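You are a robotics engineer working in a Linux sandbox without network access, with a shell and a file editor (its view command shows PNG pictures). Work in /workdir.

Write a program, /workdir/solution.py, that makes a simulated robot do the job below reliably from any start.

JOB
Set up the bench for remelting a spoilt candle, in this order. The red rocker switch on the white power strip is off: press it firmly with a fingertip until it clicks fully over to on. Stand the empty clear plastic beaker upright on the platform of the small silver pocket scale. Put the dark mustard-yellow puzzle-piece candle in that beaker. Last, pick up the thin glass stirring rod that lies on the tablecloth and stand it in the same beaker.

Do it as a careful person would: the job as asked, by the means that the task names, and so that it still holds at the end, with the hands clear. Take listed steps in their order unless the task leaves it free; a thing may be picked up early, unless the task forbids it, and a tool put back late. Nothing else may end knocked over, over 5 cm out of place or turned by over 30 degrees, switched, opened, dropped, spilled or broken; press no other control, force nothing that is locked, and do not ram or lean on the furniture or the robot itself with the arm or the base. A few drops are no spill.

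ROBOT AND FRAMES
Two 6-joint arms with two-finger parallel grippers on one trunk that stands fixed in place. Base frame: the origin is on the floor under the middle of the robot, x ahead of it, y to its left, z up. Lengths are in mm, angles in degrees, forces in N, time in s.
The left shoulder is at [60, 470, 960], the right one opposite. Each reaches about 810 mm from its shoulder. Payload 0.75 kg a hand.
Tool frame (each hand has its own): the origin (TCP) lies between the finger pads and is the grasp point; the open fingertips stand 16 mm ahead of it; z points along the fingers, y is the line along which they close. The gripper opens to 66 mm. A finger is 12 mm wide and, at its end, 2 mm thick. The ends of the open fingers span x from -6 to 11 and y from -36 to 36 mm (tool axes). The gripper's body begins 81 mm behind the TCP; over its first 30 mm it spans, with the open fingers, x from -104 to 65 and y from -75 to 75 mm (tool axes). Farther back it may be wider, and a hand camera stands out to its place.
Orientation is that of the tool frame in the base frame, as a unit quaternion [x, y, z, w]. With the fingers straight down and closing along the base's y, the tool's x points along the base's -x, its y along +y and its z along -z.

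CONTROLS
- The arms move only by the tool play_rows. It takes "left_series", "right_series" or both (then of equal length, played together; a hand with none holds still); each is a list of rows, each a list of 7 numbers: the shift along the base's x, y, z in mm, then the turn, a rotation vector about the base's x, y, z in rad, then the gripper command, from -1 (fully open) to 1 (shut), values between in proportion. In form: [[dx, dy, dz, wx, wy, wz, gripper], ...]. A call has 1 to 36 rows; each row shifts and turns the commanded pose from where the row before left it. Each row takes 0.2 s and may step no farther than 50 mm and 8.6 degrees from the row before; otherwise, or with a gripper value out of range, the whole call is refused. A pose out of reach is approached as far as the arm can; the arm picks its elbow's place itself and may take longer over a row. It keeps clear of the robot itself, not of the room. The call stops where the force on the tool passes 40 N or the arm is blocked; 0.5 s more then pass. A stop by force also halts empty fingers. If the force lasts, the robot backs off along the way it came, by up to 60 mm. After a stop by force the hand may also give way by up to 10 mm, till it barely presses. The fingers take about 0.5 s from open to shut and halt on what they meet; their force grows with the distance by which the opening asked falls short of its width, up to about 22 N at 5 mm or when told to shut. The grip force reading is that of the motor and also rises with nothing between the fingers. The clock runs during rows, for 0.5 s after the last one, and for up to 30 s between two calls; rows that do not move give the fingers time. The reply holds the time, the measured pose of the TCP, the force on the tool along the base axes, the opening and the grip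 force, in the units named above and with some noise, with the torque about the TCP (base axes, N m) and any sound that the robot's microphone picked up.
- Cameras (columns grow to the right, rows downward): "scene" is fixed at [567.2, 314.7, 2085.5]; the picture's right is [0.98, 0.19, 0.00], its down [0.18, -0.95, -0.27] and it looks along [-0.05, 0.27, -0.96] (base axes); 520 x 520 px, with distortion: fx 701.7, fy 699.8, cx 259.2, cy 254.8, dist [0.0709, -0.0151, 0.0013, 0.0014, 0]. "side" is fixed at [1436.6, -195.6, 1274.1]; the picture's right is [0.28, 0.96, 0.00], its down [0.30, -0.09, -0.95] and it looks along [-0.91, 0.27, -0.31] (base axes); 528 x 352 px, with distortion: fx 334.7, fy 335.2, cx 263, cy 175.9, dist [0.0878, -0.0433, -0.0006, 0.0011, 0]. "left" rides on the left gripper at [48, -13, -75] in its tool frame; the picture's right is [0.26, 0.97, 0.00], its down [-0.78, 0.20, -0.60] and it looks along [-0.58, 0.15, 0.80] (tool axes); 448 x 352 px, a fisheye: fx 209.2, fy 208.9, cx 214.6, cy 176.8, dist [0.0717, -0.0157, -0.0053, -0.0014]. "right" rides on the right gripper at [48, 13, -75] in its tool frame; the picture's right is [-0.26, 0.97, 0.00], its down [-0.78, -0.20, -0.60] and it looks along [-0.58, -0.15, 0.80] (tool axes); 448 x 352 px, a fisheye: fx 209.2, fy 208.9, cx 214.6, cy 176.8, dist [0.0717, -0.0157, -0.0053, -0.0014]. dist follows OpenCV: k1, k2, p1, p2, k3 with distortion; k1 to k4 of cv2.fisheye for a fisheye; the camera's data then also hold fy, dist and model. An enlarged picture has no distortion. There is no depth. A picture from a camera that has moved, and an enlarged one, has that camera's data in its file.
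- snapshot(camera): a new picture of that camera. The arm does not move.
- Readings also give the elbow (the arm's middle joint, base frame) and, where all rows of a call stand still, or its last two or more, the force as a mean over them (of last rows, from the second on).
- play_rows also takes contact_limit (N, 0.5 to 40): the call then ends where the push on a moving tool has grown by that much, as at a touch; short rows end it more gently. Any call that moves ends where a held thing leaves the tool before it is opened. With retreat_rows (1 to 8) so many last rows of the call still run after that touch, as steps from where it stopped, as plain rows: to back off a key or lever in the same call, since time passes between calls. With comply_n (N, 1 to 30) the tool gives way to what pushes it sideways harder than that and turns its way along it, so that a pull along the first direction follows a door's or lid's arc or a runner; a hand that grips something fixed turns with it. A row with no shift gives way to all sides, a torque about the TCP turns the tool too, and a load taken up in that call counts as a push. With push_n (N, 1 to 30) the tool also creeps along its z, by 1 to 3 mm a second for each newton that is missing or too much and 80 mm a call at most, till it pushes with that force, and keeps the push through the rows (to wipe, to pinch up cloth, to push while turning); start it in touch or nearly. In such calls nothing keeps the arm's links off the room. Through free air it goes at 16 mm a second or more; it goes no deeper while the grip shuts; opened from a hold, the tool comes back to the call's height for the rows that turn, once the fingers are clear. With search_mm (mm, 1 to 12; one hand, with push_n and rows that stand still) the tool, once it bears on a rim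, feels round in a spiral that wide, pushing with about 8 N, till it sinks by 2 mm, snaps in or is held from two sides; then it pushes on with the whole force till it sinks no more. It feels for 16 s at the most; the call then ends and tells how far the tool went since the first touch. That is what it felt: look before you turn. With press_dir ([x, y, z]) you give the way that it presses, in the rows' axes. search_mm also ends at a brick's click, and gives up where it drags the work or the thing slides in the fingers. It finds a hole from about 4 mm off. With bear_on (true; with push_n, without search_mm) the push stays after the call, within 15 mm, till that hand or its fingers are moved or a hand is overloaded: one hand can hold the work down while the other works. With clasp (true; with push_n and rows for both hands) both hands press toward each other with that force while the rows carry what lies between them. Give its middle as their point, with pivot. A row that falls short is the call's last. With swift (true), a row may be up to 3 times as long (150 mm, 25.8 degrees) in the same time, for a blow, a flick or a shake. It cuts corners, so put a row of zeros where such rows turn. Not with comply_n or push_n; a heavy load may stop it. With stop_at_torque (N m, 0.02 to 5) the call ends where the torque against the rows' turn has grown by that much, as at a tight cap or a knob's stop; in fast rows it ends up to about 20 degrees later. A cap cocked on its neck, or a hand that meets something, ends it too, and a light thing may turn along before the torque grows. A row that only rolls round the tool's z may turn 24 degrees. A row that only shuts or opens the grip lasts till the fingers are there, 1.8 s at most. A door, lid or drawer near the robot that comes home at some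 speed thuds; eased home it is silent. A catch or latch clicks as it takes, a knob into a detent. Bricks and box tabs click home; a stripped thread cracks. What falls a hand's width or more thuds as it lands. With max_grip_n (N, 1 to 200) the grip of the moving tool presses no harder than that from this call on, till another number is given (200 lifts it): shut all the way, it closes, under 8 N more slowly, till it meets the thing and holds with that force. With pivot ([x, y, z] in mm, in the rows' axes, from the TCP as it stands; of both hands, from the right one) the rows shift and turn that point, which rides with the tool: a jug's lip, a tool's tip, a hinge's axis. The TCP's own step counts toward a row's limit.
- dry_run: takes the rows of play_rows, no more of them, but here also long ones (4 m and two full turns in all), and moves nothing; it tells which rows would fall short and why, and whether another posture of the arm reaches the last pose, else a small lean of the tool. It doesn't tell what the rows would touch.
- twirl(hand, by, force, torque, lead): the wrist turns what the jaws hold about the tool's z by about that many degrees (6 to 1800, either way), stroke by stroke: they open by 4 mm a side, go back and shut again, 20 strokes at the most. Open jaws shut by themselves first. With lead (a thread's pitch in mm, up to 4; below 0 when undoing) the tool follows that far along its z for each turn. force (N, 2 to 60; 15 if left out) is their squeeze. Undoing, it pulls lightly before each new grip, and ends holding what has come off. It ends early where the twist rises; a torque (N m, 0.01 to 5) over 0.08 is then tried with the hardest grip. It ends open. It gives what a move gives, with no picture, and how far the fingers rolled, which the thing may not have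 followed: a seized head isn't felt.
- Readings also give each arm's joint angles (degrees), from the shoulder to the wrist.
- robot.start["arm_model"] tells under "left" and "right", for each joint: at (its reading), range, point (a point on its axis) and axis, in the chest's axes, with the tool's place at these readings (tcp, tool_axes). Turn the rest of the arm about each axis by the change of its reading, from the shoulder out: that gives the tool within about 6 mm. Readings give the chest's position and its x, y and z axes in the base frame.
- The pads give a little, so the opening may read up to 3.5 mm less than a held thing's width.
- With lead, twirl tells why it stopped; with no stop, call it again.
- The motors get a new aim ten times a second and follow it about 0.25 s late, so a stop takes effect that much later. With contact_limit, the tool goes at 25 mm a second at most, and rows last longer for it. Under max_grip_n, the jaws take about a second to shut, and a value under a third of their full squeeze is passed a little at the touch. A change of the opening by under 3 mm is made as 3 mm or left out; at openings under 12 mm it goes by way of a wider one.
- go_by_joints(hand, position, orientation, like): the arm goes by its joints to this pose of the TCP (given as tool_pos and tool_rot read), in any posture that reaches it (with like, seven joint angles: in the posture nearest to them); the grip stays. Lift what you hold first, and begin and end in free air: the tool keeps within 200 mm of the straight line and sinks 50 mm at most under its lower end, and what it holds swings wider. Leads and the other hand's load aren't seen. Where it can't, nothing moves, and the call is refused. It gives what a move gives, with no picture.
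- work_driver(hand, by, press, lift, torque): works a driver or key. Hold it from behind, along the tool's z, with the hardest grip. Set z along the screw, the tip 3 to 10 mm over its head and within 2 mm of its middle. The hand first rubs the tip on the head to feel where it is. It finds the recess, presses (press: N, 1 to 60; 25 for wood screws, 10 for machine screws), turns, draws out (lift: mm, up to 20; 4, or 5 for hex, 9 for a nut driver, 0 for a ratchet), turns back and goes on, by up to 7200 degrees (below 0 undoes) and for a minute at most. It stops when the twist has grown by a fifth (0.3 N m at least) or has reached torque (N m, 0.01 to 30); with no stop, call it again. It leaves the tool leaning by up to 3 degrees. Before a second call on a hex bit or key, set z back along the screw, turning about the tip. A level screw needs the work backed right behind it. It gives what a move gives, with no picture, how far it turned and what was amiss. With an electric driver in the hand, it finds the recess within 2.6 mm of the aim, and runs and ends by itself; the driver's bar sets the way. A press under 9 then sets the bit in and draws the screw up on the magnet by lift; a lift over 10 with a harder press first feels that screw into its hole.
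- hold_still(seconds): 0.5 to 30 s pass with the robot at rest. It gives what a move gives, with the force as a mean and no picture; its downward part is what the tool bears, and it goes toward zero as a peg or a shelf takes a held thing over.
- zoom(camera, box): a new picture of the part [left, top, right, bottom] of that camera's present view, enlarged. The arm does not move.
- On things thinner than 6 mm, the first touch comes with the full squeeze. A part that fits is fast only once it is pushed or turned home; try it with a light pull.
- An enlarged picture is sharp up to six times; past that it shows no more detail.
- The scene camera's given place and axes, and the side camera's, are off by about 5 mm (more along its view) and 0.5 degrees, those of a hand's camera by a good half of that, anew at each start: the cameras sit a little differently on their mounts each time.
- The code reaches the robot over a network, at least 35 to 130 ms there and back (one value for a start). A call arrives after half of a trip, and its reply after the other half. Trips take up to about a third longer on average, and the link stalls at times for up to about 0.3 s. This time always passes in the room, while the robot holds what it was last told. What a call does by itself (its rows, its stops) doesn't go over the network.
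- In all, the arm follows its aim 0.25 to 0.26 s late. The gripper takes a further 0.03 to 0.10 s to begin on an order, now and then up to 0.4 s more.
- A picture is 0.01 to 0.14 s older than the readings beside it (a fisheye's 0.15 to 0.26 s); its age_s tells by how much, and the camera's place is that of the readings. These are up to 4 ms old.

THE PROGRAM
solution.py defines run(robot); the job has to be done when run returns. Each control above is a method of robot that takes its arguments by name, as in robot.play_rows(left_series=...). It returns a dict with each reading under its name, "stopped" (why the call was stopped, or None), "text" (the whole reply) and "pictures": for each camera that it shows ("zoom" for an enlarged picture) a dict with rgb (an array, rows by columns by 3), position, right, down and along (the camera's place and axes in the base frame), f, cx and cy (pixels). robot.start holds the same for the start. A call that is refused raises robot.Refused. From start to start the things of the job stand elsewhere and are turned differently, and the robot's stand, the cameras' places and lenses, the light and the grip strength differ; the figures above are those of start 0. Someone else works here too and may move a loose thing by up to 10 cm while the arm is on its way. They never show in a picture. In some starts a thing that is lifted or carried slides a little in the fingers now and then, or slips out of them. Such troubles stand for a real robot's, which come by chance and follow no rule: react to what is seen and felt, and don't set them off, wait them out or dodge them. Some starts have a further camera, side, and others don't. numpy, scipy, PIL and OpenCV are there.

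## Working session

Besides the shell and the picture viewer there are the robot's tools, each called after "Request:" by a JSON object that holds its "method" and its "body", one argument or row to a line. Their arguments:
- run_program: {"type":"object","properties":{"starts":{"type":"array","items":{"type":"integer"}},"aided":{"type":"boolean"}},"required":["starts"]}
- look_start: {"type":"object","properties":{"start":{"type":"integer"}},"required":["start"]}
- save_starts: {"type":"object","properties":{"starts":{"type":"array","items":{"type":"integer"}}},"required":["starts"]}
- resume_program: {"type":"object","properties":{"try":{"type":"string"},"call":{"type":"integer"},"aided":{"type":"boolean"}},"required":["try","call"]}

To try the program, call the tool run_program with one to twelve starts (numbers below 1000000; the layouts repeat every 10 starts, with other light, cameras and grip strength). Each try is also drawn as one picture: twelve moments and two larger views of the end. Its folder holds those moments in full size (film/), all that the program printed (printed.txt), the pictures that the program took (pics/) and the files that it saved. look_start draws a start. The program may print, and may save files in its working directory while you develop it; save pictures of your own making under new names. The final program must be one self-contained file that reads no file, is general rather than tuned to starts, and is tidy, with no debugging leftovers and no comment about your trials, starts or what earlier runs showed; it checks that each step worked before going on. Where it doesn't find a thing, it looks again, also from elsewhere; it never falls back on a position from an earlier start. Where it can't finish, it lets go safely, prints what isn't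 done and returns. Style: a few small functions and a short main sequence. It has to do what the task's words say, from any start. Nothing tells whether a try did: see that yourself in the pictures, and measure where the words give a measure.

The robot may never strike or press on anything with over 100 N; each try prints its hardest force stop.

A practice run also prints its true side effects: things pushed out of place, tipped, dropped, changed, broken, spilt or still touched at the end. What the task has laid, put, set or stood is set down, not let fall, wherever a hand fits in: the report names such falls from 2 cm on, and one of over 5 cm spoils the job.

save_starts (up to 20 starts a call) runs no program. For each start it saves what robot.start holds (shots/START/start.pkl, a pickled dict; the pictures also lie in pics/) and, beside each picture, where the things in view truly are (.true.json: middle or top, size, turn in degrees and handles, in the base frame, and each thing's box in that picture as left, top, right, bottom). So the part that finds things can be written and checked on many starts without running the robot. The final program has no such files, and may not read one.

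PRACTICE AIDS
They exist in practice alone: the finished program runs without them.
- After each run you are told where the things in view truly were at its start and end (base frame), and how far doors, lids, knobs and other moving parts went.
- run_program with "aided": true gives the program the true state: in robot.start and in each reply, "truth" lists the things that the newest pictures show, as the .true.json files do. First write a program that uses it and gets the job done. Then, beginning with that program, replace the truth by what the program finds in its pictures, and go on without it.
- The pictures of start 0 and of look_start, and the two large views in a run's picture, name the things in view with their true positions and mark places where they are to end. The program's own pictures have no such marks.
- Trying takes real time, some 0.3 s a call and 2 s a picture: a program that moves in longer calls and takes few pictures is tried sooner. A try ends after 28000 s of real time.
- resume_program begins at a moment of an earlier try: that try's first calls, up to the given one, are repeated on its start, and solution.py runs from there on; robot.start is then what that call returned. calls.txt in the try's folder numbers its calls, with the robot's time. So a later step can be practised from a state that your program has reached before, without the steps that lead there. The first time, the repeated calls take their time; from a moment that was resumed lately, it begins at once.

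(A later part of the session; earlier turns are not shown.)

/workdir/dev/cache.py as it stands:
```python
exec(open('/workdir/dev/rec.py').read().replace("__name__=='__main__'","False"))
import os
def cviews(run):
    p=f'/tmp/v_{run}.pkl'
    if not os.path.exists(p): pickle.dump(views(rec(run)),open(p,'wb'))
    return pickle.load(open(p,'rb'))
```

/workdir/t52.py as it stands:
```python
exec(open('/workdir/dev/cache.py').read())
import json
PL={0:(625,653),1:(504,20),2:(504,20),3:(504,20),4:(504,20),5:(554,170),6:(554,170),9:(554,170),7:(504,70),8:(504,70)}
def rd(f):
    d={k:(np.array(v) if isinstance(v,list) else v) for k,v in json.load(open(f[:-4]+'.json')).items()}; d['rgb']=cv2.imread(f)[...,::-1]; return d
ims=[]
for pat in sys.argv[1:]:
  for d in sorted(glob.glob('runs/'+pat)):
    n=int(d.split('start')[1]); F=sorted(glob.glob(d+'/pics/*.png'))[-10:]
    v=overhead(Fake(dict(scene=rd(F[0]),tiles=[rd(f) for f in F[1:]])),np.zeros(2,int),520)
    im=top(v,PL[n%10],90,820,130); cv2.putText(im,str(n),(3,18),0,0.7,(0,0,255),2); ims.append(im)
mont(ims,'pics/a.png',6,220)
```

View /workdir/pics/a.png

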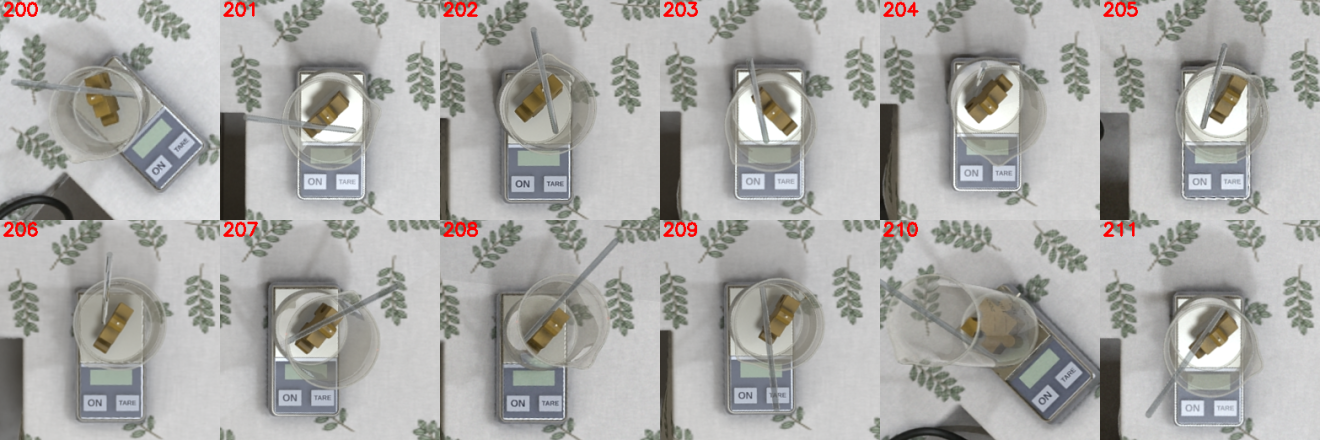

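Request:
{"method": "run_program", "body": {
  "starts": [312,313,314,315,316,317]
}}

```text
start 312: the program ran to its end; ended at 196 s after 180 calls; force stops 0; side effects: none; picture: runs/030_start312/film.png
truly, at the start (base frame, mm): power strip switch middle [519.0, 263.0, 790.0], turned to -12.0 degrees (shut -12.0, open 12.0); plastic beaker middle [473.0, -116.0, 805.0], turned 112.0 degrees; scale platform top [504.0, 20.0, 777.0], turned -90.0 degrees; puzzle piece candle middle [352.0, 81.0, 782.0], turned 2.0 degrees; glass stirring rod middle [275.0, -20.0, 762.0], turned -90.0 degrees; wax beaker top [473.0, -116.0, 764.0], turned 112.0 degrees; scale power key middle [440.0, 34.0, 775.0], slid to -0.0 (shut 0.0, open 2.0); tare key middle [440.0, 6.0, 775.0], slid to -0.0 (shut 0.0, open 2.0); pocket scale middle [480.0, 20.0, 768.0], turned -90.0 degrees; hot plate cord middle [538.0, 207.0, 749.0]; power strip middle [563.0, 263.0, 774.0], turned -90.0 degrees; hot plate plug middle [600.0, 263.0, 790.0], turned -90.0 degrees; empty tealight tin middle [663.0, 302.0, 847.0], turned -74.0 degrees; empty tealight tin middle [653.0, 322.0, 840.0], turned -91.0 degrees; empty tealight tin middle [675.0, 306.0, 868.0], turned -93.0 degrees; empty tealight tin middle [650.0, 346.0, 855.0], turned -90.0 degrees
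truly, at the end (base frame, mm): power strip switch middle [519.0, 263.0, 790.0], turned to 12.0 degrees (shut -12.0, open 12.0); plastic beaker middle [510.0, 23.0, 822.0], turned 88.0 degrees; scale platform top [504.0, 20.0, 777.0], turned -90.0 degrees; puzzle piece candle middle [515.0, 22.0, 804.0], turned 135.0 degrees; glass stirring rod middle [529.0, 18.0, 849.0], turned -77.0 degrees; wax beaker top [510.0, 23.0, 781.0], turned 88.0 degrees
truly, parts that move: power strip switch turns from -12 (shut) to 12 (open) degrees: -12 at the start, -12 to 12 on the way, 12 at the end; scale power key slides from 0 (shut) to 2 (open) mm: -0 at the start, -0 to -0 on the way, -0 at the end; tare key slides from 0 (shut) to 2 (open) mm: -0 at the start, -0 to -0 on the way, -0 at the end; heat dial turns from 0 (shut) to 180 (open) degrees: 0 at the start, 0 to 0 on the way, 0 at the end
Done.

start 313: the program ran to its end; ended at 230 s after 213 calls; force stops 0; side effects: none; picture: runs/030_start313/film.png
truly, at the start (base frame, mm): power strip switch middle [519.0, 263.0, 790.0], turned to -12.0 degrees (shut -12.0, open 12.0); plastic beaker middle [474.0, -96.0, 805.0], turned -159.0 degrees; scale platform top [504.0, 20.0, 777.0], turned -90.0 degrees; puzzle piece candle middle [454.0, -178.0, 782.0], turned 109.0 degrees; glass stirring rod middle [275.0, -20.0, 762.0], turned -90.0 degrees; wax beaker top [474.0, -96.0, 764.0], turned -159.0 degrees; scale power key middle [440.0, 34.0, 775.0], slid to -0.0 (shut 0.0, open 2.0); tare key middle [440.0, 6.0, 775.0], slid to -0.0 (shut 0.0, open 2.0); pocket scale middle [480.0, 20.0, 768.0], turned -90.0 degrees; paper tissue middle [574.0, -202.0, 765.0], its own corners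 [[588.0, -154.0, 762.0], [584.0, -153.0, 762.0], [584.0, -154.0, 763.0], [588.0, -155.0, 764.0]], 28% lying open; paper tissue middle [573.0, -187.0, 762.0], its own corners [[595.0, -142.0, 760.0], [591.0, -141.0, 761.0], [590.0, -141.0, 761.0], [594.0, -143.0, 762.0]], 29% lying open; paper tissue middle [581.0, -213.0, 767.0], its own corners [[585.0, -164.0, 766.0], [581.0, -164.0, 766.0], [581.0, -164.0, 767.0], [585.0, -164.0, 767.0]], 29% lying open
truly, at the end (base frame, mm): power strip switch middle [519.0, 263.0, 790.0], turned to 12.0 degrees (shut -12.0, open 12.0); plastic beaker middle [506.0, 15.0, 822.0], turned -179.0 degrees; scale platform top [504.0, 20.0, 777.0], turned -90.0 degrees; puzzle piece candle middle [506.0, 11.0, 804.0], turned -135.0 degrees; glass stirring rod middle [522.0, 26.0, 849.0], turned 58.0 degrees; wax beaker top [506.0, 15.0, 781.0], turned -179.0 degrees
truly, parts that move: power strip switch turns from -12 (shut) to 12 (open) degrees: -12 at the start, -12 to 12 on the way, 12 at the end; scale power key slides from 0 (shut) to 2 (open) mm: -0 at the start, -0 to -0 on the way, -0 at the end; tare key slides from 0 (shut) to 2 (open) mm: -0 at the start, -0 to -0 on the way, -0 at the end; heat dial turns from 0 (shut) to 180 (open) degrees: 0 at the start, 0 to 0 on the way, 0 at the end
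the rod is no longer seen where it was
Done.

start 314: the program ran to its end; ended at 210 s after 193 calls; force stops 0; side effects: none; picture: runs/030_start314/film.png
truly, at the start (base frame, mm): power strip switch middle [519.0, 263.0, 790.0], turned to -12.0 degrees (shut -12.0, open 12.0); plastic beaker middle [450.0, -156.0, 805.0], turned -129.0 degrees; scale platform top [504.0, 20.0, 777.0], turned -90.0 degrees; puzzle piece candle middle [319.0, -70.0, 782.0], turned -105.0 degrees; glass stirring rod middle [275.0, -20.0, 762.0], turned -90.0 degrees; wax beaker top [450.0, -156.0, 764.0], turned -129.0 degrees; tare key middle [440.0, 6.0, 775.0], slid to -0.0 (shut 0.0, open 2.0); scale power key middle [440.0, 34.0, 775.0], slid to -0.0 (shut 0.0, open 2.0); pocket scale middle [480.0, 20.0, 768.0], turned -90.0 degrees; paper tissue middle [574.0, -202.0, 765.0], its own corners [[588.0, -154.0, 762.0], [584.0, -153.0, 762.0], [584.0, -154.0, 763.0], [588.0, -155.0, 764.0]], 28% lying open; paper tissue middle [573.0, -187.0, 762.0], its own corners [[595.0, -142.0, 760.0], [591.0, -141.0, 761.0], [590.0, -141.0, 761.0], [594.0, -143.0, 762.0]], 29% lying open; paper tissue middle [581.0, -213.0, 767.0], its own corners [[585.0, -164.0, 766.0], [581.0, -164.0, 766.0], [581.0, -164.0, 767.0], [585.0, -164.0, 767.0]], 29% lying open; hot plate cord middle [538.0, 207.0, 749.0]; power strip middle [563.0, 263.0, 774.0], turned -90.0 degrees; hot plate plug middle [600.0, 263.0, 790.0], turned -90.0 degrees
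truly, at the end (base frame, mm): power strip switch middle [519.0, 263.0, 790.0], turned to 12.0 degrees (shut -12.0, open 12.0); plastic beaker middle [505.0, 16.0, 822.0], turned -160.0 degrees; scale platform top [504.0, 20.0, 777.0], turned -90.0 degrees; puzzle piece candle middle [508.0, 16.0, 803.0], turned -46.0 degrees; glass stirring rod middle [499.0, 35.0, 850.0], turned 11.0 degrees; wax beaker top [505.0, 16.0, 781.0], turned -160.0 degrees
truly, parts that move: power strip switch turns from -12 (shut) to 12 (open) degrees: -12 at the start, -12 to 12 on the way, 12 at the end; tare key slides from 0 (shut) to 2 (open) mm: -0 at the start, -0 to -0 on the way, -0 at the end; scale power key slides from 0 (shut) to 2 (open) mm: -0 at the start, -0 to -0 on the way, -0 at the end; heat dial turns from 0 (shut) to 180 (open) degrees: 0 at the start, 0 to 0 on the way, 0 at the end
Done.

start 315: the program ran to its end; ended at 204 s after 187 calls; force stops 0; side effects: none; picture: runs/030_start315/film.png
truly, at the start (base frame, mm): power strip switch middle [569.0, 413.0, 790.0], turned to -12.0 degrees (shut -12.0, open 12.0); plastic beaker middle [509.0, -64.0, 805.0], turned -18.0 degrees; scale platform top [554.0, 170.0, 777.0], turned -90.0 degrees; puzzle piece candle middle [330.0, 39.0, 782.0], turned 142.0 degrees; glass stirring rod middle [325.0, 130.0, 762.0], turned -90.0 degrees; wax beaker top [509.0, -64.0, 764.0], turned -18.0 degrees; scale power key middle [490.0, 184.0, 775.0], slid to -0.0 (shut 0.0, open 2.0); tare key middle [490.0, 156.0, 775.0], slid to -0.0 (shut 0.0, open 2.0); pocket scale middle [530.0, 170.0, 768.0], turned -90.0 degrees; paper tissue middle [623.0, -37.0, 762.0], its own corners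 [[645.0, 8.0, 760.0], [641.0, 9.0, 761.0], [640.0, 9.0, 761.0], [644.0, 7.0, 762.0]], 29% lying open; paper tissue middle [624.0, -52.0, 765.0], its own corners [[638.0, -4.0, 762.0], [634.0, -3.0, 762.0], [634.0, -4.0, 763.0], [638.0, -5.0, 764.0]], 28% lying open; paper tissue middle [631.0, -63.0, 767.0], its own corners [[635.0, -14.0, 766.0], [631.0, -14.0, 766.0], [631.0, -14.0, 767.0], [635.0, -14.0, 767.0]], 29% lying open; hot plate cord middle [588.0, 357.0, 749.0]
truly, at the end (base frame, mm): power strip switch middle [569.0, 413.0, 790.0], turned to 12.0 degrees (shut -12.0, open 12.0); plastic beaker middle [560.0, 165.0, 822.0], turned 54.0 degrees; scale platform top [554.0, 170.0, 777.0], turned -90.0 degrees; puzzle piece candle middle [563.0, 158.0, 803.0], turned 153.0 degrees; glass stirring rod middle [578.0, 167.0, 849.0], turned -87.0 degrees; wax beaker top [559.0, 165.0, 781.0], turned 54.0 degrees
truly, parts that move: power strip switch turns from -12 (shut) to 12 (open) degrees: -12 at the start, -12 to 12 on the way, 12 at the end; scale power key slides from 0 (shut) to 2 (open) mm: -0 at the start, -0 to -0 on the way, -0 at the end; tare key slides from 0 (shut) to 2 (open) mm: -0 at the start, -0 to -0 on the way, -0 at the end; heat dial turns from 0 (shut) to 180 (open) degrees: 0 at the start, 0 to 0 on the way, 0 at the end
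Done.

start 316: the program ran to its end; ended at 211 s after 189 calls; force stops 0; side effects: none; picture: runs/030_start316/film.png
truly, at the start (base frame, mm): power strip switch middle [569.0, 413.0, 790.0], turned to -12.0 degrees (shut -12.0, open 12.0); plastic beaker middle [429.0, 30.0, 805.0], turned -148.0 degrees; scale platform top [554.0, 170.0, 777.0], turned -90.0 degrees; puzzle piece candle middle [407.0, -51.0, 782.0], turned -165.0 degrees; glass stirring rod middle [325.0, 130.0, 762.0], turned -90.0 degrees; wax beaker top [429.0, 30.0, 764.0], turned -148.0 degrees; tare key middle [490.0, 156.0, 775.0], slid to -0.0 (shut 0.0, open 2.0); scale power key middle [490.0, 184.0, 775.0], slid to -0.0 (shut 0.0, open 2.0); power strip middle [613.0, 413.0, 774.0], turned -90.0 degrees; pocket scale middle [530.0, 170.0, 768.0], turned -90.0 degrees; hot plate cord middle [588.0, 357.0, 749.0]; hot plate plug middle [650.0, 413.0, 790.0], turned -90.0 degrees; empty tealight tin middle [699.0, 528.0, 870.0], turned -107.0 degrees; empty tealight tin middle [700.0, 496.0, 855.0], turned -90.0 degrees; empty tealight tin middle [713.0, 452.0, 847.0], turned -74.0 degrees; empty tealight tin middle [725.0, 456.0, 868.0], turned -93.0 degrees
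truly, at the end (base frame, mm): power strip switch middle [569.0, 413.0, 790.0], turned to 12.0 degrees (shut -12.0, open 12.0); plastic beaker middle [557.0, 170.0, 822.0], turned -126.0 degrees; scale platform top [554.0, 170.0, 777.0], turned -90.0 degrees; puzzle piece candle middle [559.0, 172.0, 804.0], turned 150.0 degrees; glass stirring rod middle [577.0, 168.0, 850.0], turned -87.0 degrees; wax beaker top [557.0, 170.0, 781.0], turned -126.0 degrees
truly, parts that move: power strip switch turns from -12 (shut) to 12 (open) degrees: -12 at the start, -12 to 12 on the way, 12 at the end; tare key slides from 0 (shut) to 2 (open) mm: -0 at the start, -0 to -0 on the way, -0 at the end; scale power key slides from 0 (shut) to 2 (open) mm: -0 at the start, -0 to -0 on the way, -0 at the end; heat dial turns from 0 (shut) to 180 (open) degrees: 0 at the start, 0 to 0 on the way, 0 at the end
Done.

start 317: the program ran to its end; ended at 226 s after 201 calls; force stops 0; side effects: none; picture: runs/030_start317/film.png
truly, at the start (base frame, mm): power strip switch middle [519.0, 313.0, 790.0], turned to -12.0 degrees (shut -12.0, open 12.0); plastic beaker middle [430.0, -68.0, 805.0], turned 41.0 degrees; scale platform top [504.0, 70.0, 777.0], turned -90.0 degrees; puzzle piece candle middle [413.0, 121.0, 782.0], turned 175.0 degrees; glass stirring rod middle [275.0, 30.0, 762.0], turned -90.0 degrees; wax beaker top [430.0, -68.0, 764.0], turned 41.0 degrees; tare key middle [440.0, 56.0, 775.0], slid to -0.0 (shut 0.0, open 2.0); scale power key middle [440.0, 84.0, 775.0], slid to -0.0 (shut 0.0, open 2.0); pocket scale middle [480.0, 70.0, 768.0], turned -90.0 degrees; hot plate cord middle [538.0, 257.0, 749.0]; paper tissue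 middle [573.0, -137.0, 762.0], its own corners [[595.0, -92.0, 760.0], [591.0, -91.0, 761.0], [590.0, -91.0, 761.0], [594.0, -93.0, 762.0]], 29% lying open; power strip middle [563.0, 313.0, 774.0], turned -90.0 degrees; paper tissue middle [574.0, -152.0, 765.0], its own corners [[588.0, -104.0, 762.0], [584.0, -104.0, 762.0], [584.0, -104.0, 763.0], [588.0, -105.0, 764.0]], 28% lying open; paper tissue middle [581.0, -164.0, 767.0], its own corners [[585.0, -114.0, 766.0], [581.0, -114.0, 766.0], [581.0, -114.0, 767.0], [585.0, -115.0, 767.0]], 29% lying open; hot plate plug middle [600.0, 313.0, 790.0], turned -90.0 degrees
truly, at the end (base frame, mm): power strip switch middle [519.0, 313.0, 790.0], turned to 12.0 degrees (shut -12.0, open 12.0); plastic beaker middle [509.0, 66.0, 822.0], turned 75.0 degrees; scale platform top [504.0, 70.0, 777.0], turned -90.0 degrees; puzzle piece candle middle [509.0, 63.0, 803.0], turned 138.0 degrees; glass stirring rod middle [526.0, 60.0, 848.0], turned -99.0 degrees; wax beaker top [509.0, 66.0, 781.0], turned 75.0 degrees
truly, parts that move: power strip switch turns from -12 (shut) to 12 (open) degrees: -12 at the start, -12 to 12 on the way, 12 at the end; tare key slides from 0 (shut) to 2 (open) mm: -0 at the start, -0 to -0 on the way, -0 at the end; scale power key slides from 0 (shut) to 2 (open) mm: -0 at the start, -0 to -0 on the way, -0 at the end; heat dial turns from 0 (shut) to 180 (open) degrees: 0 at the start, 0 to 0 on the way, 0 at the end
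the beaker is no longer seen where it was
Done.
```

Request:
{"method": "run_program", "body": {
  "starts": [4418,4419,4420,4421,4427,4425]
}}

```text
start 4418: the program ran to its end; ended at 219 s after 200 calls; force stops 0; side effects: none; picture: runs/031_start4418/film.png
truly, at the start (base frame, mm): power strip switch middle [519.0, 313.0, 790.0], turned to -12.0 degrees (shut -12.0, open 12.0); plastic beaker middle [447.0, -80.0, 805.0], turned -80.0 degrees; scale platform top [504.0, 70.0, 777.0], turned -90.0 degrees; puzzle piece candle middle [364.0, -68.0, 782.0], turned -173.0 degrees; glass stirring rod middle [275.0, 30.0, 762.0], turned -90.0 degrees; wax beaker top [447.0, -80.0, 764.0], turned -80.0 degrees; tare key middle [440.0, 56.0, 775.0], slid to -0.0 (shut 0.0, open 2.0); scale power key middle [440.0, 84.0, 775.0], slid to -0.0 (shut 0.0, open 2.0); pocket scale middle [480.0, 70.0, 768.0], turned -90.0 degrees; paper tissue middle [573.0, -137.0, 762.0], its own corners [[595.0, -92.0, 760.0], [591.0, -91.0, 761.0], [590.0, -91.0, 761.0], [594.0, -93.0, 762.0]], 29% lying open; paper tissue middle [574.0, -152.0, 765.0], its own corners [[588.0, -104.0, 762.0], [584.0, -104.0, 762.0], [584.0, -104.0, 763.0], [588.0, -105.0, 764.0]], 28% lying open; hot plate cord middle [538.0, 257.0, 749.0]; paper tissue middle [581.0, -164.0, 767.0], its own corners [[585.0, -114.0, 766.0], [581.0, -114.0, 766.0], [581.0, -114.0, 767.0], [585.0, -115.0, 767.0]], 29% lying open; power strip middle [563.0, 313.0, 774.0], turned -90.0 degrees; hot plate plug middle [600.0, 313.0, 790.0], turned -90.0 degrees; empty tealight tin middle [663.0, 352.0, 847.0], turned -74.0 degrees
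truly, at the end (base frame, mm): power strip switch middle [519.0, 313.0, 790.0], turned to 12.0 degrees (shut -12.0, open 12.0); plastic beaker middle [509.0, 70.0, 822.0], turned -88.0 degrees; scale platform top [504.0, 70.0, 777.0], turned -90.0 degrees; puzzle piece candle middle [500.0, 62.0, 804.0], turned 141.0 degrees; glass stirring rod middle [528.0, 76.0, 849.0], turned -100.0 degrees; wax beaker top [509.0, 70.0, 781.0], turned -88.0 degrees
truly, parts that move: power strip switch turns from -12 (shut) to 12 (open) degrees: -12 at the start, -12 to 12 on the way, 12 at the end; tare key slides from 0 (shut) to 2 (open) mm: -0 at the start, -0 to -0 on the way, -0 at the end; scale power key slides from 0 (shut) to 2 (open) mm: -0 at the start, -0 to -0 on the way, -0 at the end; heat dial turns from 0 (shut) to 180 (open) degrees: 0 at the start, 0 to 0 on the way, 0 at the end
Done.

start 4419: the program ran to its end; ended at 211 s after 193 calls; force stops 0; side effects: none; picture: runs/031_start4419/film.png
truly, at the start (base frame, mm): power strip switch middle [569.0, 413.0, 790.0], turned to -12.0 degrees (shut -12.0, open 12.0); plastic beaker middle [451.0, -29.0, 805.0], turned -170.0 degrees; scale platform top [554.0, 170.0, 777.0], turned -90.0 degrees; puzzle piece candle middle [379.0, 196.0, 782.0], turned -137.0 degrees; glass stirring rod middle [325.0, 130.0, 762.0], turned -90.0 degrees; wax beaker top [451.0, -29.0, 764.0], turned -170.0 degrees; tare key middle [490.0, 156.0, 775.0], slid to -0.0 (shut 0.0, open 2.0); scale power key middle [490.0, 184.0, 775.0], slid to -0.0 (shut 0.0, open 2.0); pocket scale middle [530.0, 170.0, 768.0], turned -90.0 degrees; paper tissue middle [623.0, -37.0, 762.0], its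 own corners [[645.0, 8.0, 760.0], [641.0, 9.0, 761.0], [640.0, 9.0, 761.0], [644.0, 7.0, 762.0]], 29% lying open; paper tissue middle [624.0, -52.0, 765.0], its own corners [[638.0, -4.0, 762.0], [634.0, -3.0, 762.0], [634.0, -4.0, 763.0], [638.0, -5.0, 764.0]], 28% lying open; paper tissue middle [631.0, -63.0, 767.0], its own corners [[635.0, -14.0, 766.0], [631.0, -14.0, 766.0], [631.0, -14.0, 767.0], [635.0, -14.0, 767.0]], 29% lying open
truly, at the end (base frame, mm): power strip switch middle [569.0, 413.0, 790.0], turned to 12.0 degrees (shut -12.0, open 12.0); plastic beaker middle [553.0, 165.0, 822.0], turned -146.0 degrees; scale platform top [554.0, 170.0, 777.0], turned -90.0 degrees; puzzle piece candle middle [554.0, 162.0, 803.0], turned 152.0 degrees; glass stirring rod middle [571.0, 167.0, 849.0], turned -88.0 degrees; wax beaker top [553.0, 165.0, 781.0], turned -146.0 degrees
truly, parts that move: power strip switch turns from -12 (shut) to 12 (open) degrees: -12 at the start, -12 to 12 on the way, 12 at the end; tare key slides from 0 (shut) to 2 (open) mm: -0 at the start, -0 to -0 on the way, -0 at the end; scale power key slides from 0 (shut) to 2 (open) mm: -0 at the start, -0 to -0 on the way, -0 at the end; heat dial turns from 0 (shut) to 180 (open) degrees: 0 at the start, 0 to 0 on the way, 0 at the end
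Done.

start 4420: the program ran to its end; ended at 222 s after 199 calls; force stops 0; side effects: none; picture: runs/031_start4420/film.png
truly, at the start (base frame, mm): power strip switch middle [464.0, 836.0, 790.0], turned to -12.0 degrees (shut -12.0, open 12.0); plastic beaker middle [734.0, 498.0, 805.0], turned -144.0 degrees; scale platform top [625.0, 653.0, 777.0], turned -45.0 degrees; puzzle piece candle middle [616.0, 418.0, 782.0], turned 100.0 degrees; glass stirring rod middle [491.0, 463.0, 762.0], turned -45.0 degrees; wax beaker top [734.0, 498.0, 764.0], turned -144.0 degrees
truly, at the end (base frame, mm): power strip switch middle [464.0, 836.0, 790.0], turned to 12.0 degrees (shut -12.0, open 12.0); plastic beaker middle [628.0, 646.0, 822.0], turned -122.0 degrees; scale platform top [625.0, 653.0, 777.0], turned -45.0 degrees; puzzle piece candle middle [634.0, 646.0, 803.0], turned -154.0 degrees; glass stirring rod middle [638.0, 661.0, 849.0], turned -49.0 degrees; wax beaker top [628.0, 646.0, 781.0], turned -122.0 degrees
truly, parts that move: power strip switch turns from -12 (shut) to 12 (open) degrees: -12 at the start, -12 to 12 on the way, 12 at the end; scale power key slides from 0 (shut) to 2 (open) mm: -0 at the start, -0 to -0 on the way, -0 at the end; tare key slides from 0 (shut) to 2 (open) mm: -0 at the start, -0 to -0 on the way, -0 at the end; heat dial turns from 0 (shut) to 180 (open) degrees: 0 at the start, 0 to 0 on the way, 0 at the end
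Done.

start 4421: the program ran to its end; ended at 230 s after 200 calls; force stops 0; side effects: none; picture: runs/031_start4421/film.png
truly, at the start (base frame, mm): power strip switch middle [519.0, 263.0, 790.0], turned to -12.0 degrees (shut -12.0, open 12.0); plastic beaker middle [398.0, -105.0, 805.0], turned -34.0 degrees; scale platform top [504.0, 20.0, 777.0], turned -90.0 degrees; puzzle piece candle middle [312.0, -108.0, 782.0], turned 60.0 degrees; glass stirring rod middle [275.0, -20.0, 762.0], turned -90.0 degrees; wax beaker top [398.0, -105.0, 764.0], turned -34.0 degrees; scale power key middle [440.0, 34.0, 775.0], slid to -0.0 (shut 0.0, open 2.0); tare key middle [440.0, 6.0, 775.0], slid to -0.0 (shut 0.0, open 2.0); pocket scale middle [480.0, 20.0, 768.0], turned -90.0 degrees; hot plate cord middle [538.0, 207.0, 749.0]
truly, at the end (base frame, mm): power strip switch middle [519.0, 263.0, 790.0], turned to 12.0 degrees (shut -12.0, open 12.0); plastic beaker middle [500.0, 26.0, 822.0], turned 2.0 degrees; scale platform top [504.0, 20.0, 777.0], turned -90.0 degrees; puzzle piece candle middle [494.0, 28.0, 803.0], turned 124.0 degrees; glass stirring rod middle [498.0, 44.0, 848.0], turned -48.0 degrees; wax beaker top [500.0, 26.0, 781.0], turned 2.0 degrees
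truly, parts that move: power strip switch turns from -12 (shut) to 12 (open) degrees: -12 at the start, -12 to 12 on the way, 12 at the end; scale power key slides from 0 (shut) to 2 (open) mm: -0 at the start, -0 to -0 on the way, -0 at the end; tare key slides from 0 (shut) to 2 (open) mm: -0 at the start, -0 to -0 on the way, -0 at the end; heat dial turns from 0 (shut) to 180 (open) degrees: 0 at the start, 0 to 0 on the way, 0 at the end
Done.

start 4427: the program ran to its end; ended at 229 s after 204 calls; force stops 0; side effects: none; picture: runs/031_start4427/film.png
truly, at the start (base frame, mm): power strip switch middle [519.0, 313.0, 790.0], turned to -12.0 degrees (shut -12.0, open 12.0); plastic beaker middle [430.0, -68.0, 805.0], turned 41.0 degrees; scale platform top [504.0, 70.0, 777.0], turned -90.0 degrees; puzzle piece candle middle [413.0, 121.0, 782.0], turned 175.0 degrees; glass stirring rod middle [275.0, 30.0, 762.0], turned -90.0 degrees; wax beaker top [430.0, -68.0, 764.0], turned 41.0 degrees; tare key middle [440.0, 56.0, 775.0], slid to -0.0 (shut 0.0, open 2.0); scale power key middle [440.0, 84.0, 775.0], slid to -0.0 (shut 0.0, open 2.0); pocket scale middle [480.0, 70.0, 768.0], turned -90.0 degrees; paper tissue middle [573.0, -137.0, 762.0], its own corners [[595.0, -92.0, 760.0], [591.0, -91.0, 761.0], [590.0, -91.0, 761.0], [594.0, -93.0, 762.0]], 29% lying open; paper tissue middle [574.0, -152.0, 765.0], its own corners [[588.0, -104.0, 762.0], [584.0, -104.0, 762.0], [584.0, -104.0, 763.0], [588.0, -105.0, 764.0]], 28% lying open; paper tissue middle [581.0, -164.0, 767.0], its own corners [[585.0, -114.0, 766.0], [581.0, -114.0, 766.0], [581.0, -114.0, 767.0], [585.0, -115.0, 767.0]], 29% lying open
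truly, at the end (base frame, mm): power strip switch middle [519.0, 312.0, 790.0], turned to 12.0 degrees (shut -12.0, open 12.0); plastic beaker middle [505.0, 62.0, 822.0], turned 63.0 degrees; scale platform top [504.0, 70.0, 777.0], turned -90.0 degrees; puzzle piece candle middle [496.0, 54.0, 804.0], turned 139.0 degrees; glass stirring rod middle [527.0, 78.0, 858.0], turned 55.0 degrees; wax beaker top [505.0, 62.0, 781.0], turned 63.0 degrees
truly, parts that move: power strip switch turns from -12 (shut) to 12 (open) degrees: -12 at the start, -12 to 12 on the way, 12 at the end; tare key slides from 0 (shut) to 2 (open) mm: -0 at the start, -0 to -0 on the way, -0 at the end; scale power key slides from 0 (shut) to 2 (open) mm: -0 at the start, -0 to -0 on the way, -0 at the end; heat dial turns from 0 (shut) to 180 (open) degrees: 0 at the start, 0 to 0 on the way, 0 at the end
the rod is no longer seen where it was
Done.

start 4425: the program ran to its end; ended at 228 s after 202 calls; force stops 0; side effects: none; picture: runs/031_start4425/film.png
truly, at the start (base frame, mm): power strip switch middle [569.0, 413.0, 790.0], turned to -12.0 degrees (shut -12.0, open 12.0); plastic beaker middle [509.0, -64.0, 805.0], turned -18.0 degrees; scale platform top [554.0, 170.0, 777.0], turned -90.0 degrees; puzzle piece candle middle [330.0, 39.0, 782.0], turned 142.0 degrees; glass stirring rod middle [325.0, 130.0, 762.0], turned -90.0 degrees; wax beaker top [509.0, -64.0, 764.0], turned -18.0 degrees; tare key middle [490.0, 156.0, 775.0], slid to -0.0 (shut 0.0, open 2.0); scale power key middle [490.0, 184.0, 775.0], slid to -0.0 (shut 0.0, open 2.0); pocket scale middle [530.0, 170.0, 768.0], turned -90.0 degrees; paper tissue middle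 [624.0, -52.0, 765.0], its own corners [[638.0, -4.0, 762.0], [634.0, -4.0, 762.0], [634.0, -4.0, 763.0], [638.0, -5.0, 764.0]], 28% lying open; paper tissue middle [623.0, -37.0, 762.0], its own corners [[645.0, 8.0, 760.0], [641.0, 9.0, 761.0], [640.0, 9.0, 761.0], [644.0, 7.0, 762.0]], 29% lying open; paper tissue middle [631.0, -64.0, 767.0], its own corners [[635.0, -14.0, 766.0], [631.0, -14.0, 766.0], [631.0, -14.0, 767.0], [635.0, -15.0, 767.0]], 29% lying open
truly, at the end (base frame, mm): power strip switch middle [569.0, 412.0, 790.0], turned to 12.0 degrees (shut -12.0, open 12.0); plastic beaker middle [557.0, 165.0, 822.0], turned 40.0 degrees; scale platform top [554.0, 170.0, 777.0], turned -90.0 degrees; puzzle piece candle middle [562.0, 160.0, 803.0], turned 159.0 degrees; glass stirring rod middle [574.0, 162.0, 849.0], turned -83.0 degrees; wax beaker top [557.0, 165.0, 781.0], turned 40.0 degrees
truly, parts that move: power strip switch turns from -12 (shut) to 12 (open) degrees: -12 at the start, -12 to 12 on the way, 12 at the end; tare key slides from 0 (shut) to 2 (open) mm: -0 at the start, -0 to -0 on the way, -0 at the end; scale power key slides from 0 (shut) to 2 (open) mm: -0 at the start, -0 to -0 on the way, -0 at the end; heat dial turns from 0 (shut) to 180 (open) degrees: 0 at the start, 0 to 0 on the way, 0 at the end
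Done.
```

```bash
cd /workdir && python3 t52.py '030_*' '031_*' 2>&1 | tail -3; cmp solution.py runs/031_start4425/solution.py && cmp solution.py runs/028_start200/solution.py && echo same; cp solution.py solution_final_backup.txt; grep -nE "open\(|import |truth|log\(|#.*(start|trial|run)" solution.py; grep -n "right_series" runs/028_start201/calls.txt | sed -n 1,60p | cut -c1-60 | awk 'NR%6==1'; grep -c . runs/028_start201/calls.txt; sed -n '/^STEPS/,$p' solution.py
```

```text
same
7:from collections import namedtuple
8:from functools import cache, partial
9:from itertools import product
11:import cv2
12:import numpy as np
13:from scipy import ndimage
14:from scipy.optimize import least_squares
15:from scipy.signal import fftconvolve
16:from scipy.spatial.transform import Rotation
282
STEPS = [("switch on the power strip", press_switch, switch_is_on),
         ("stand the beaker on the scale", move_beaker, beaker_is_placed),
         ("put the candle in the beaker", move_candle, candle_is_in),
         ("stand the rod in the beaker", move_rod, rod_is_in)]
TRIES = 6


def attempt(action, bench):
    try:
        return action(bench)
    except (Trouble, bench.robot.Refused) as trouble:
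        print(trouble)
        return None


def run(robot):
    try:
        bench, tried = Bench(robot), []
    except (Trouble, robot.Refused) as trouble:
        print("Nothing is done:", trouble)
        return
    while step := next((step for step in STEPS if not attempt(step[2], bench)), None):
        if tried.count(step) == TRIES:
            attempt(Bench.put_back, bench)
            attempt(Bench.survey, bench)
            print("Not done:", "; ".join(name for name, _, is_done in STEPS if not attempt(is_done, bench)))
            return
        tried.append(step)
        attempt(step[1], bench)
        attempt(Bench.survey, bench)
    print("Done.")
```

View /workdir/pics/a.png

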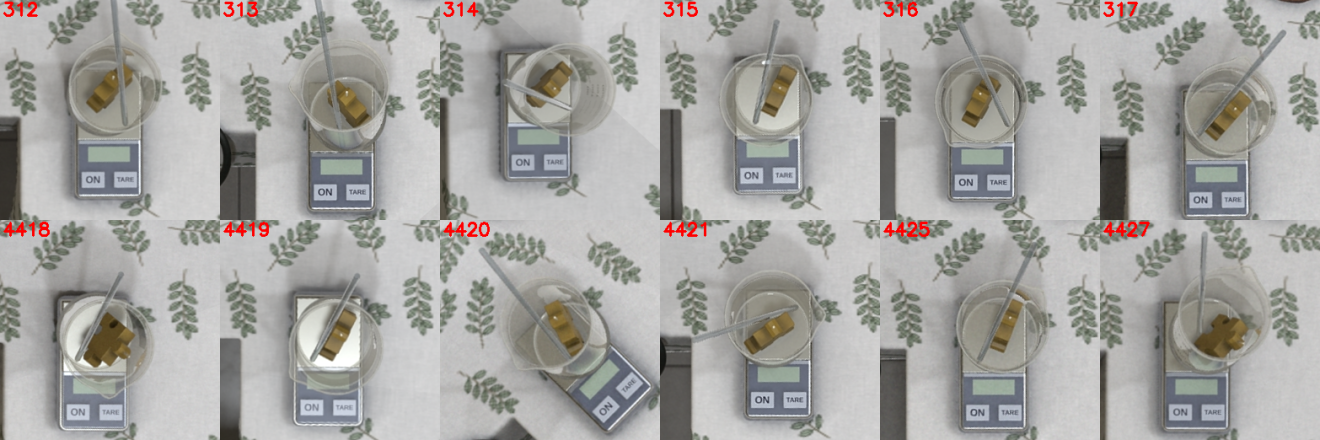

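```bash
cd /workdir && sed -n 196,232p runs/028_start201/calls.txt | cut -c1-110 | awk 'NR%3==0'; for d in runs/0{28,29,30,31}_*; do echo -n "${d#*start}:$(ls $d/pics/*_scene.png | wc -l) "; done; echo; cat runs/0{28,29,30,31}_*/printed.txt | sort | uniq -c
```

```text
198 208.8 s play_rows
201 211.4 s play_rows
204 216.2 s play_rows
207 218.8 s play_rows
210 220.5 s play_rows
213 223.5 s play_rows
216 226.8 s play_rows
219 231.4 s play_rows
222 236.2 s zoom
225 236.9 s zoom
228 237.5 s zoom
231 244.8 s play_rows
200:7 201:8 202:6 203:6 204:6 205:6 206:6 207:6 208:6 209:6 210:6 211:7 312:6 313:7 314:6 315:6 316:6 317:7 4418:6 4419:6 4420:6 4421:6 4425:6 4427:7 
     24 Done.
      1 the beaker is no longer seen where it was
      1 the right arm was stopped (stopped in row 3 (right hand): the held thing left the tool; the commanded pose is now the measured one)
      2 the rod is no longer seen where it was
```

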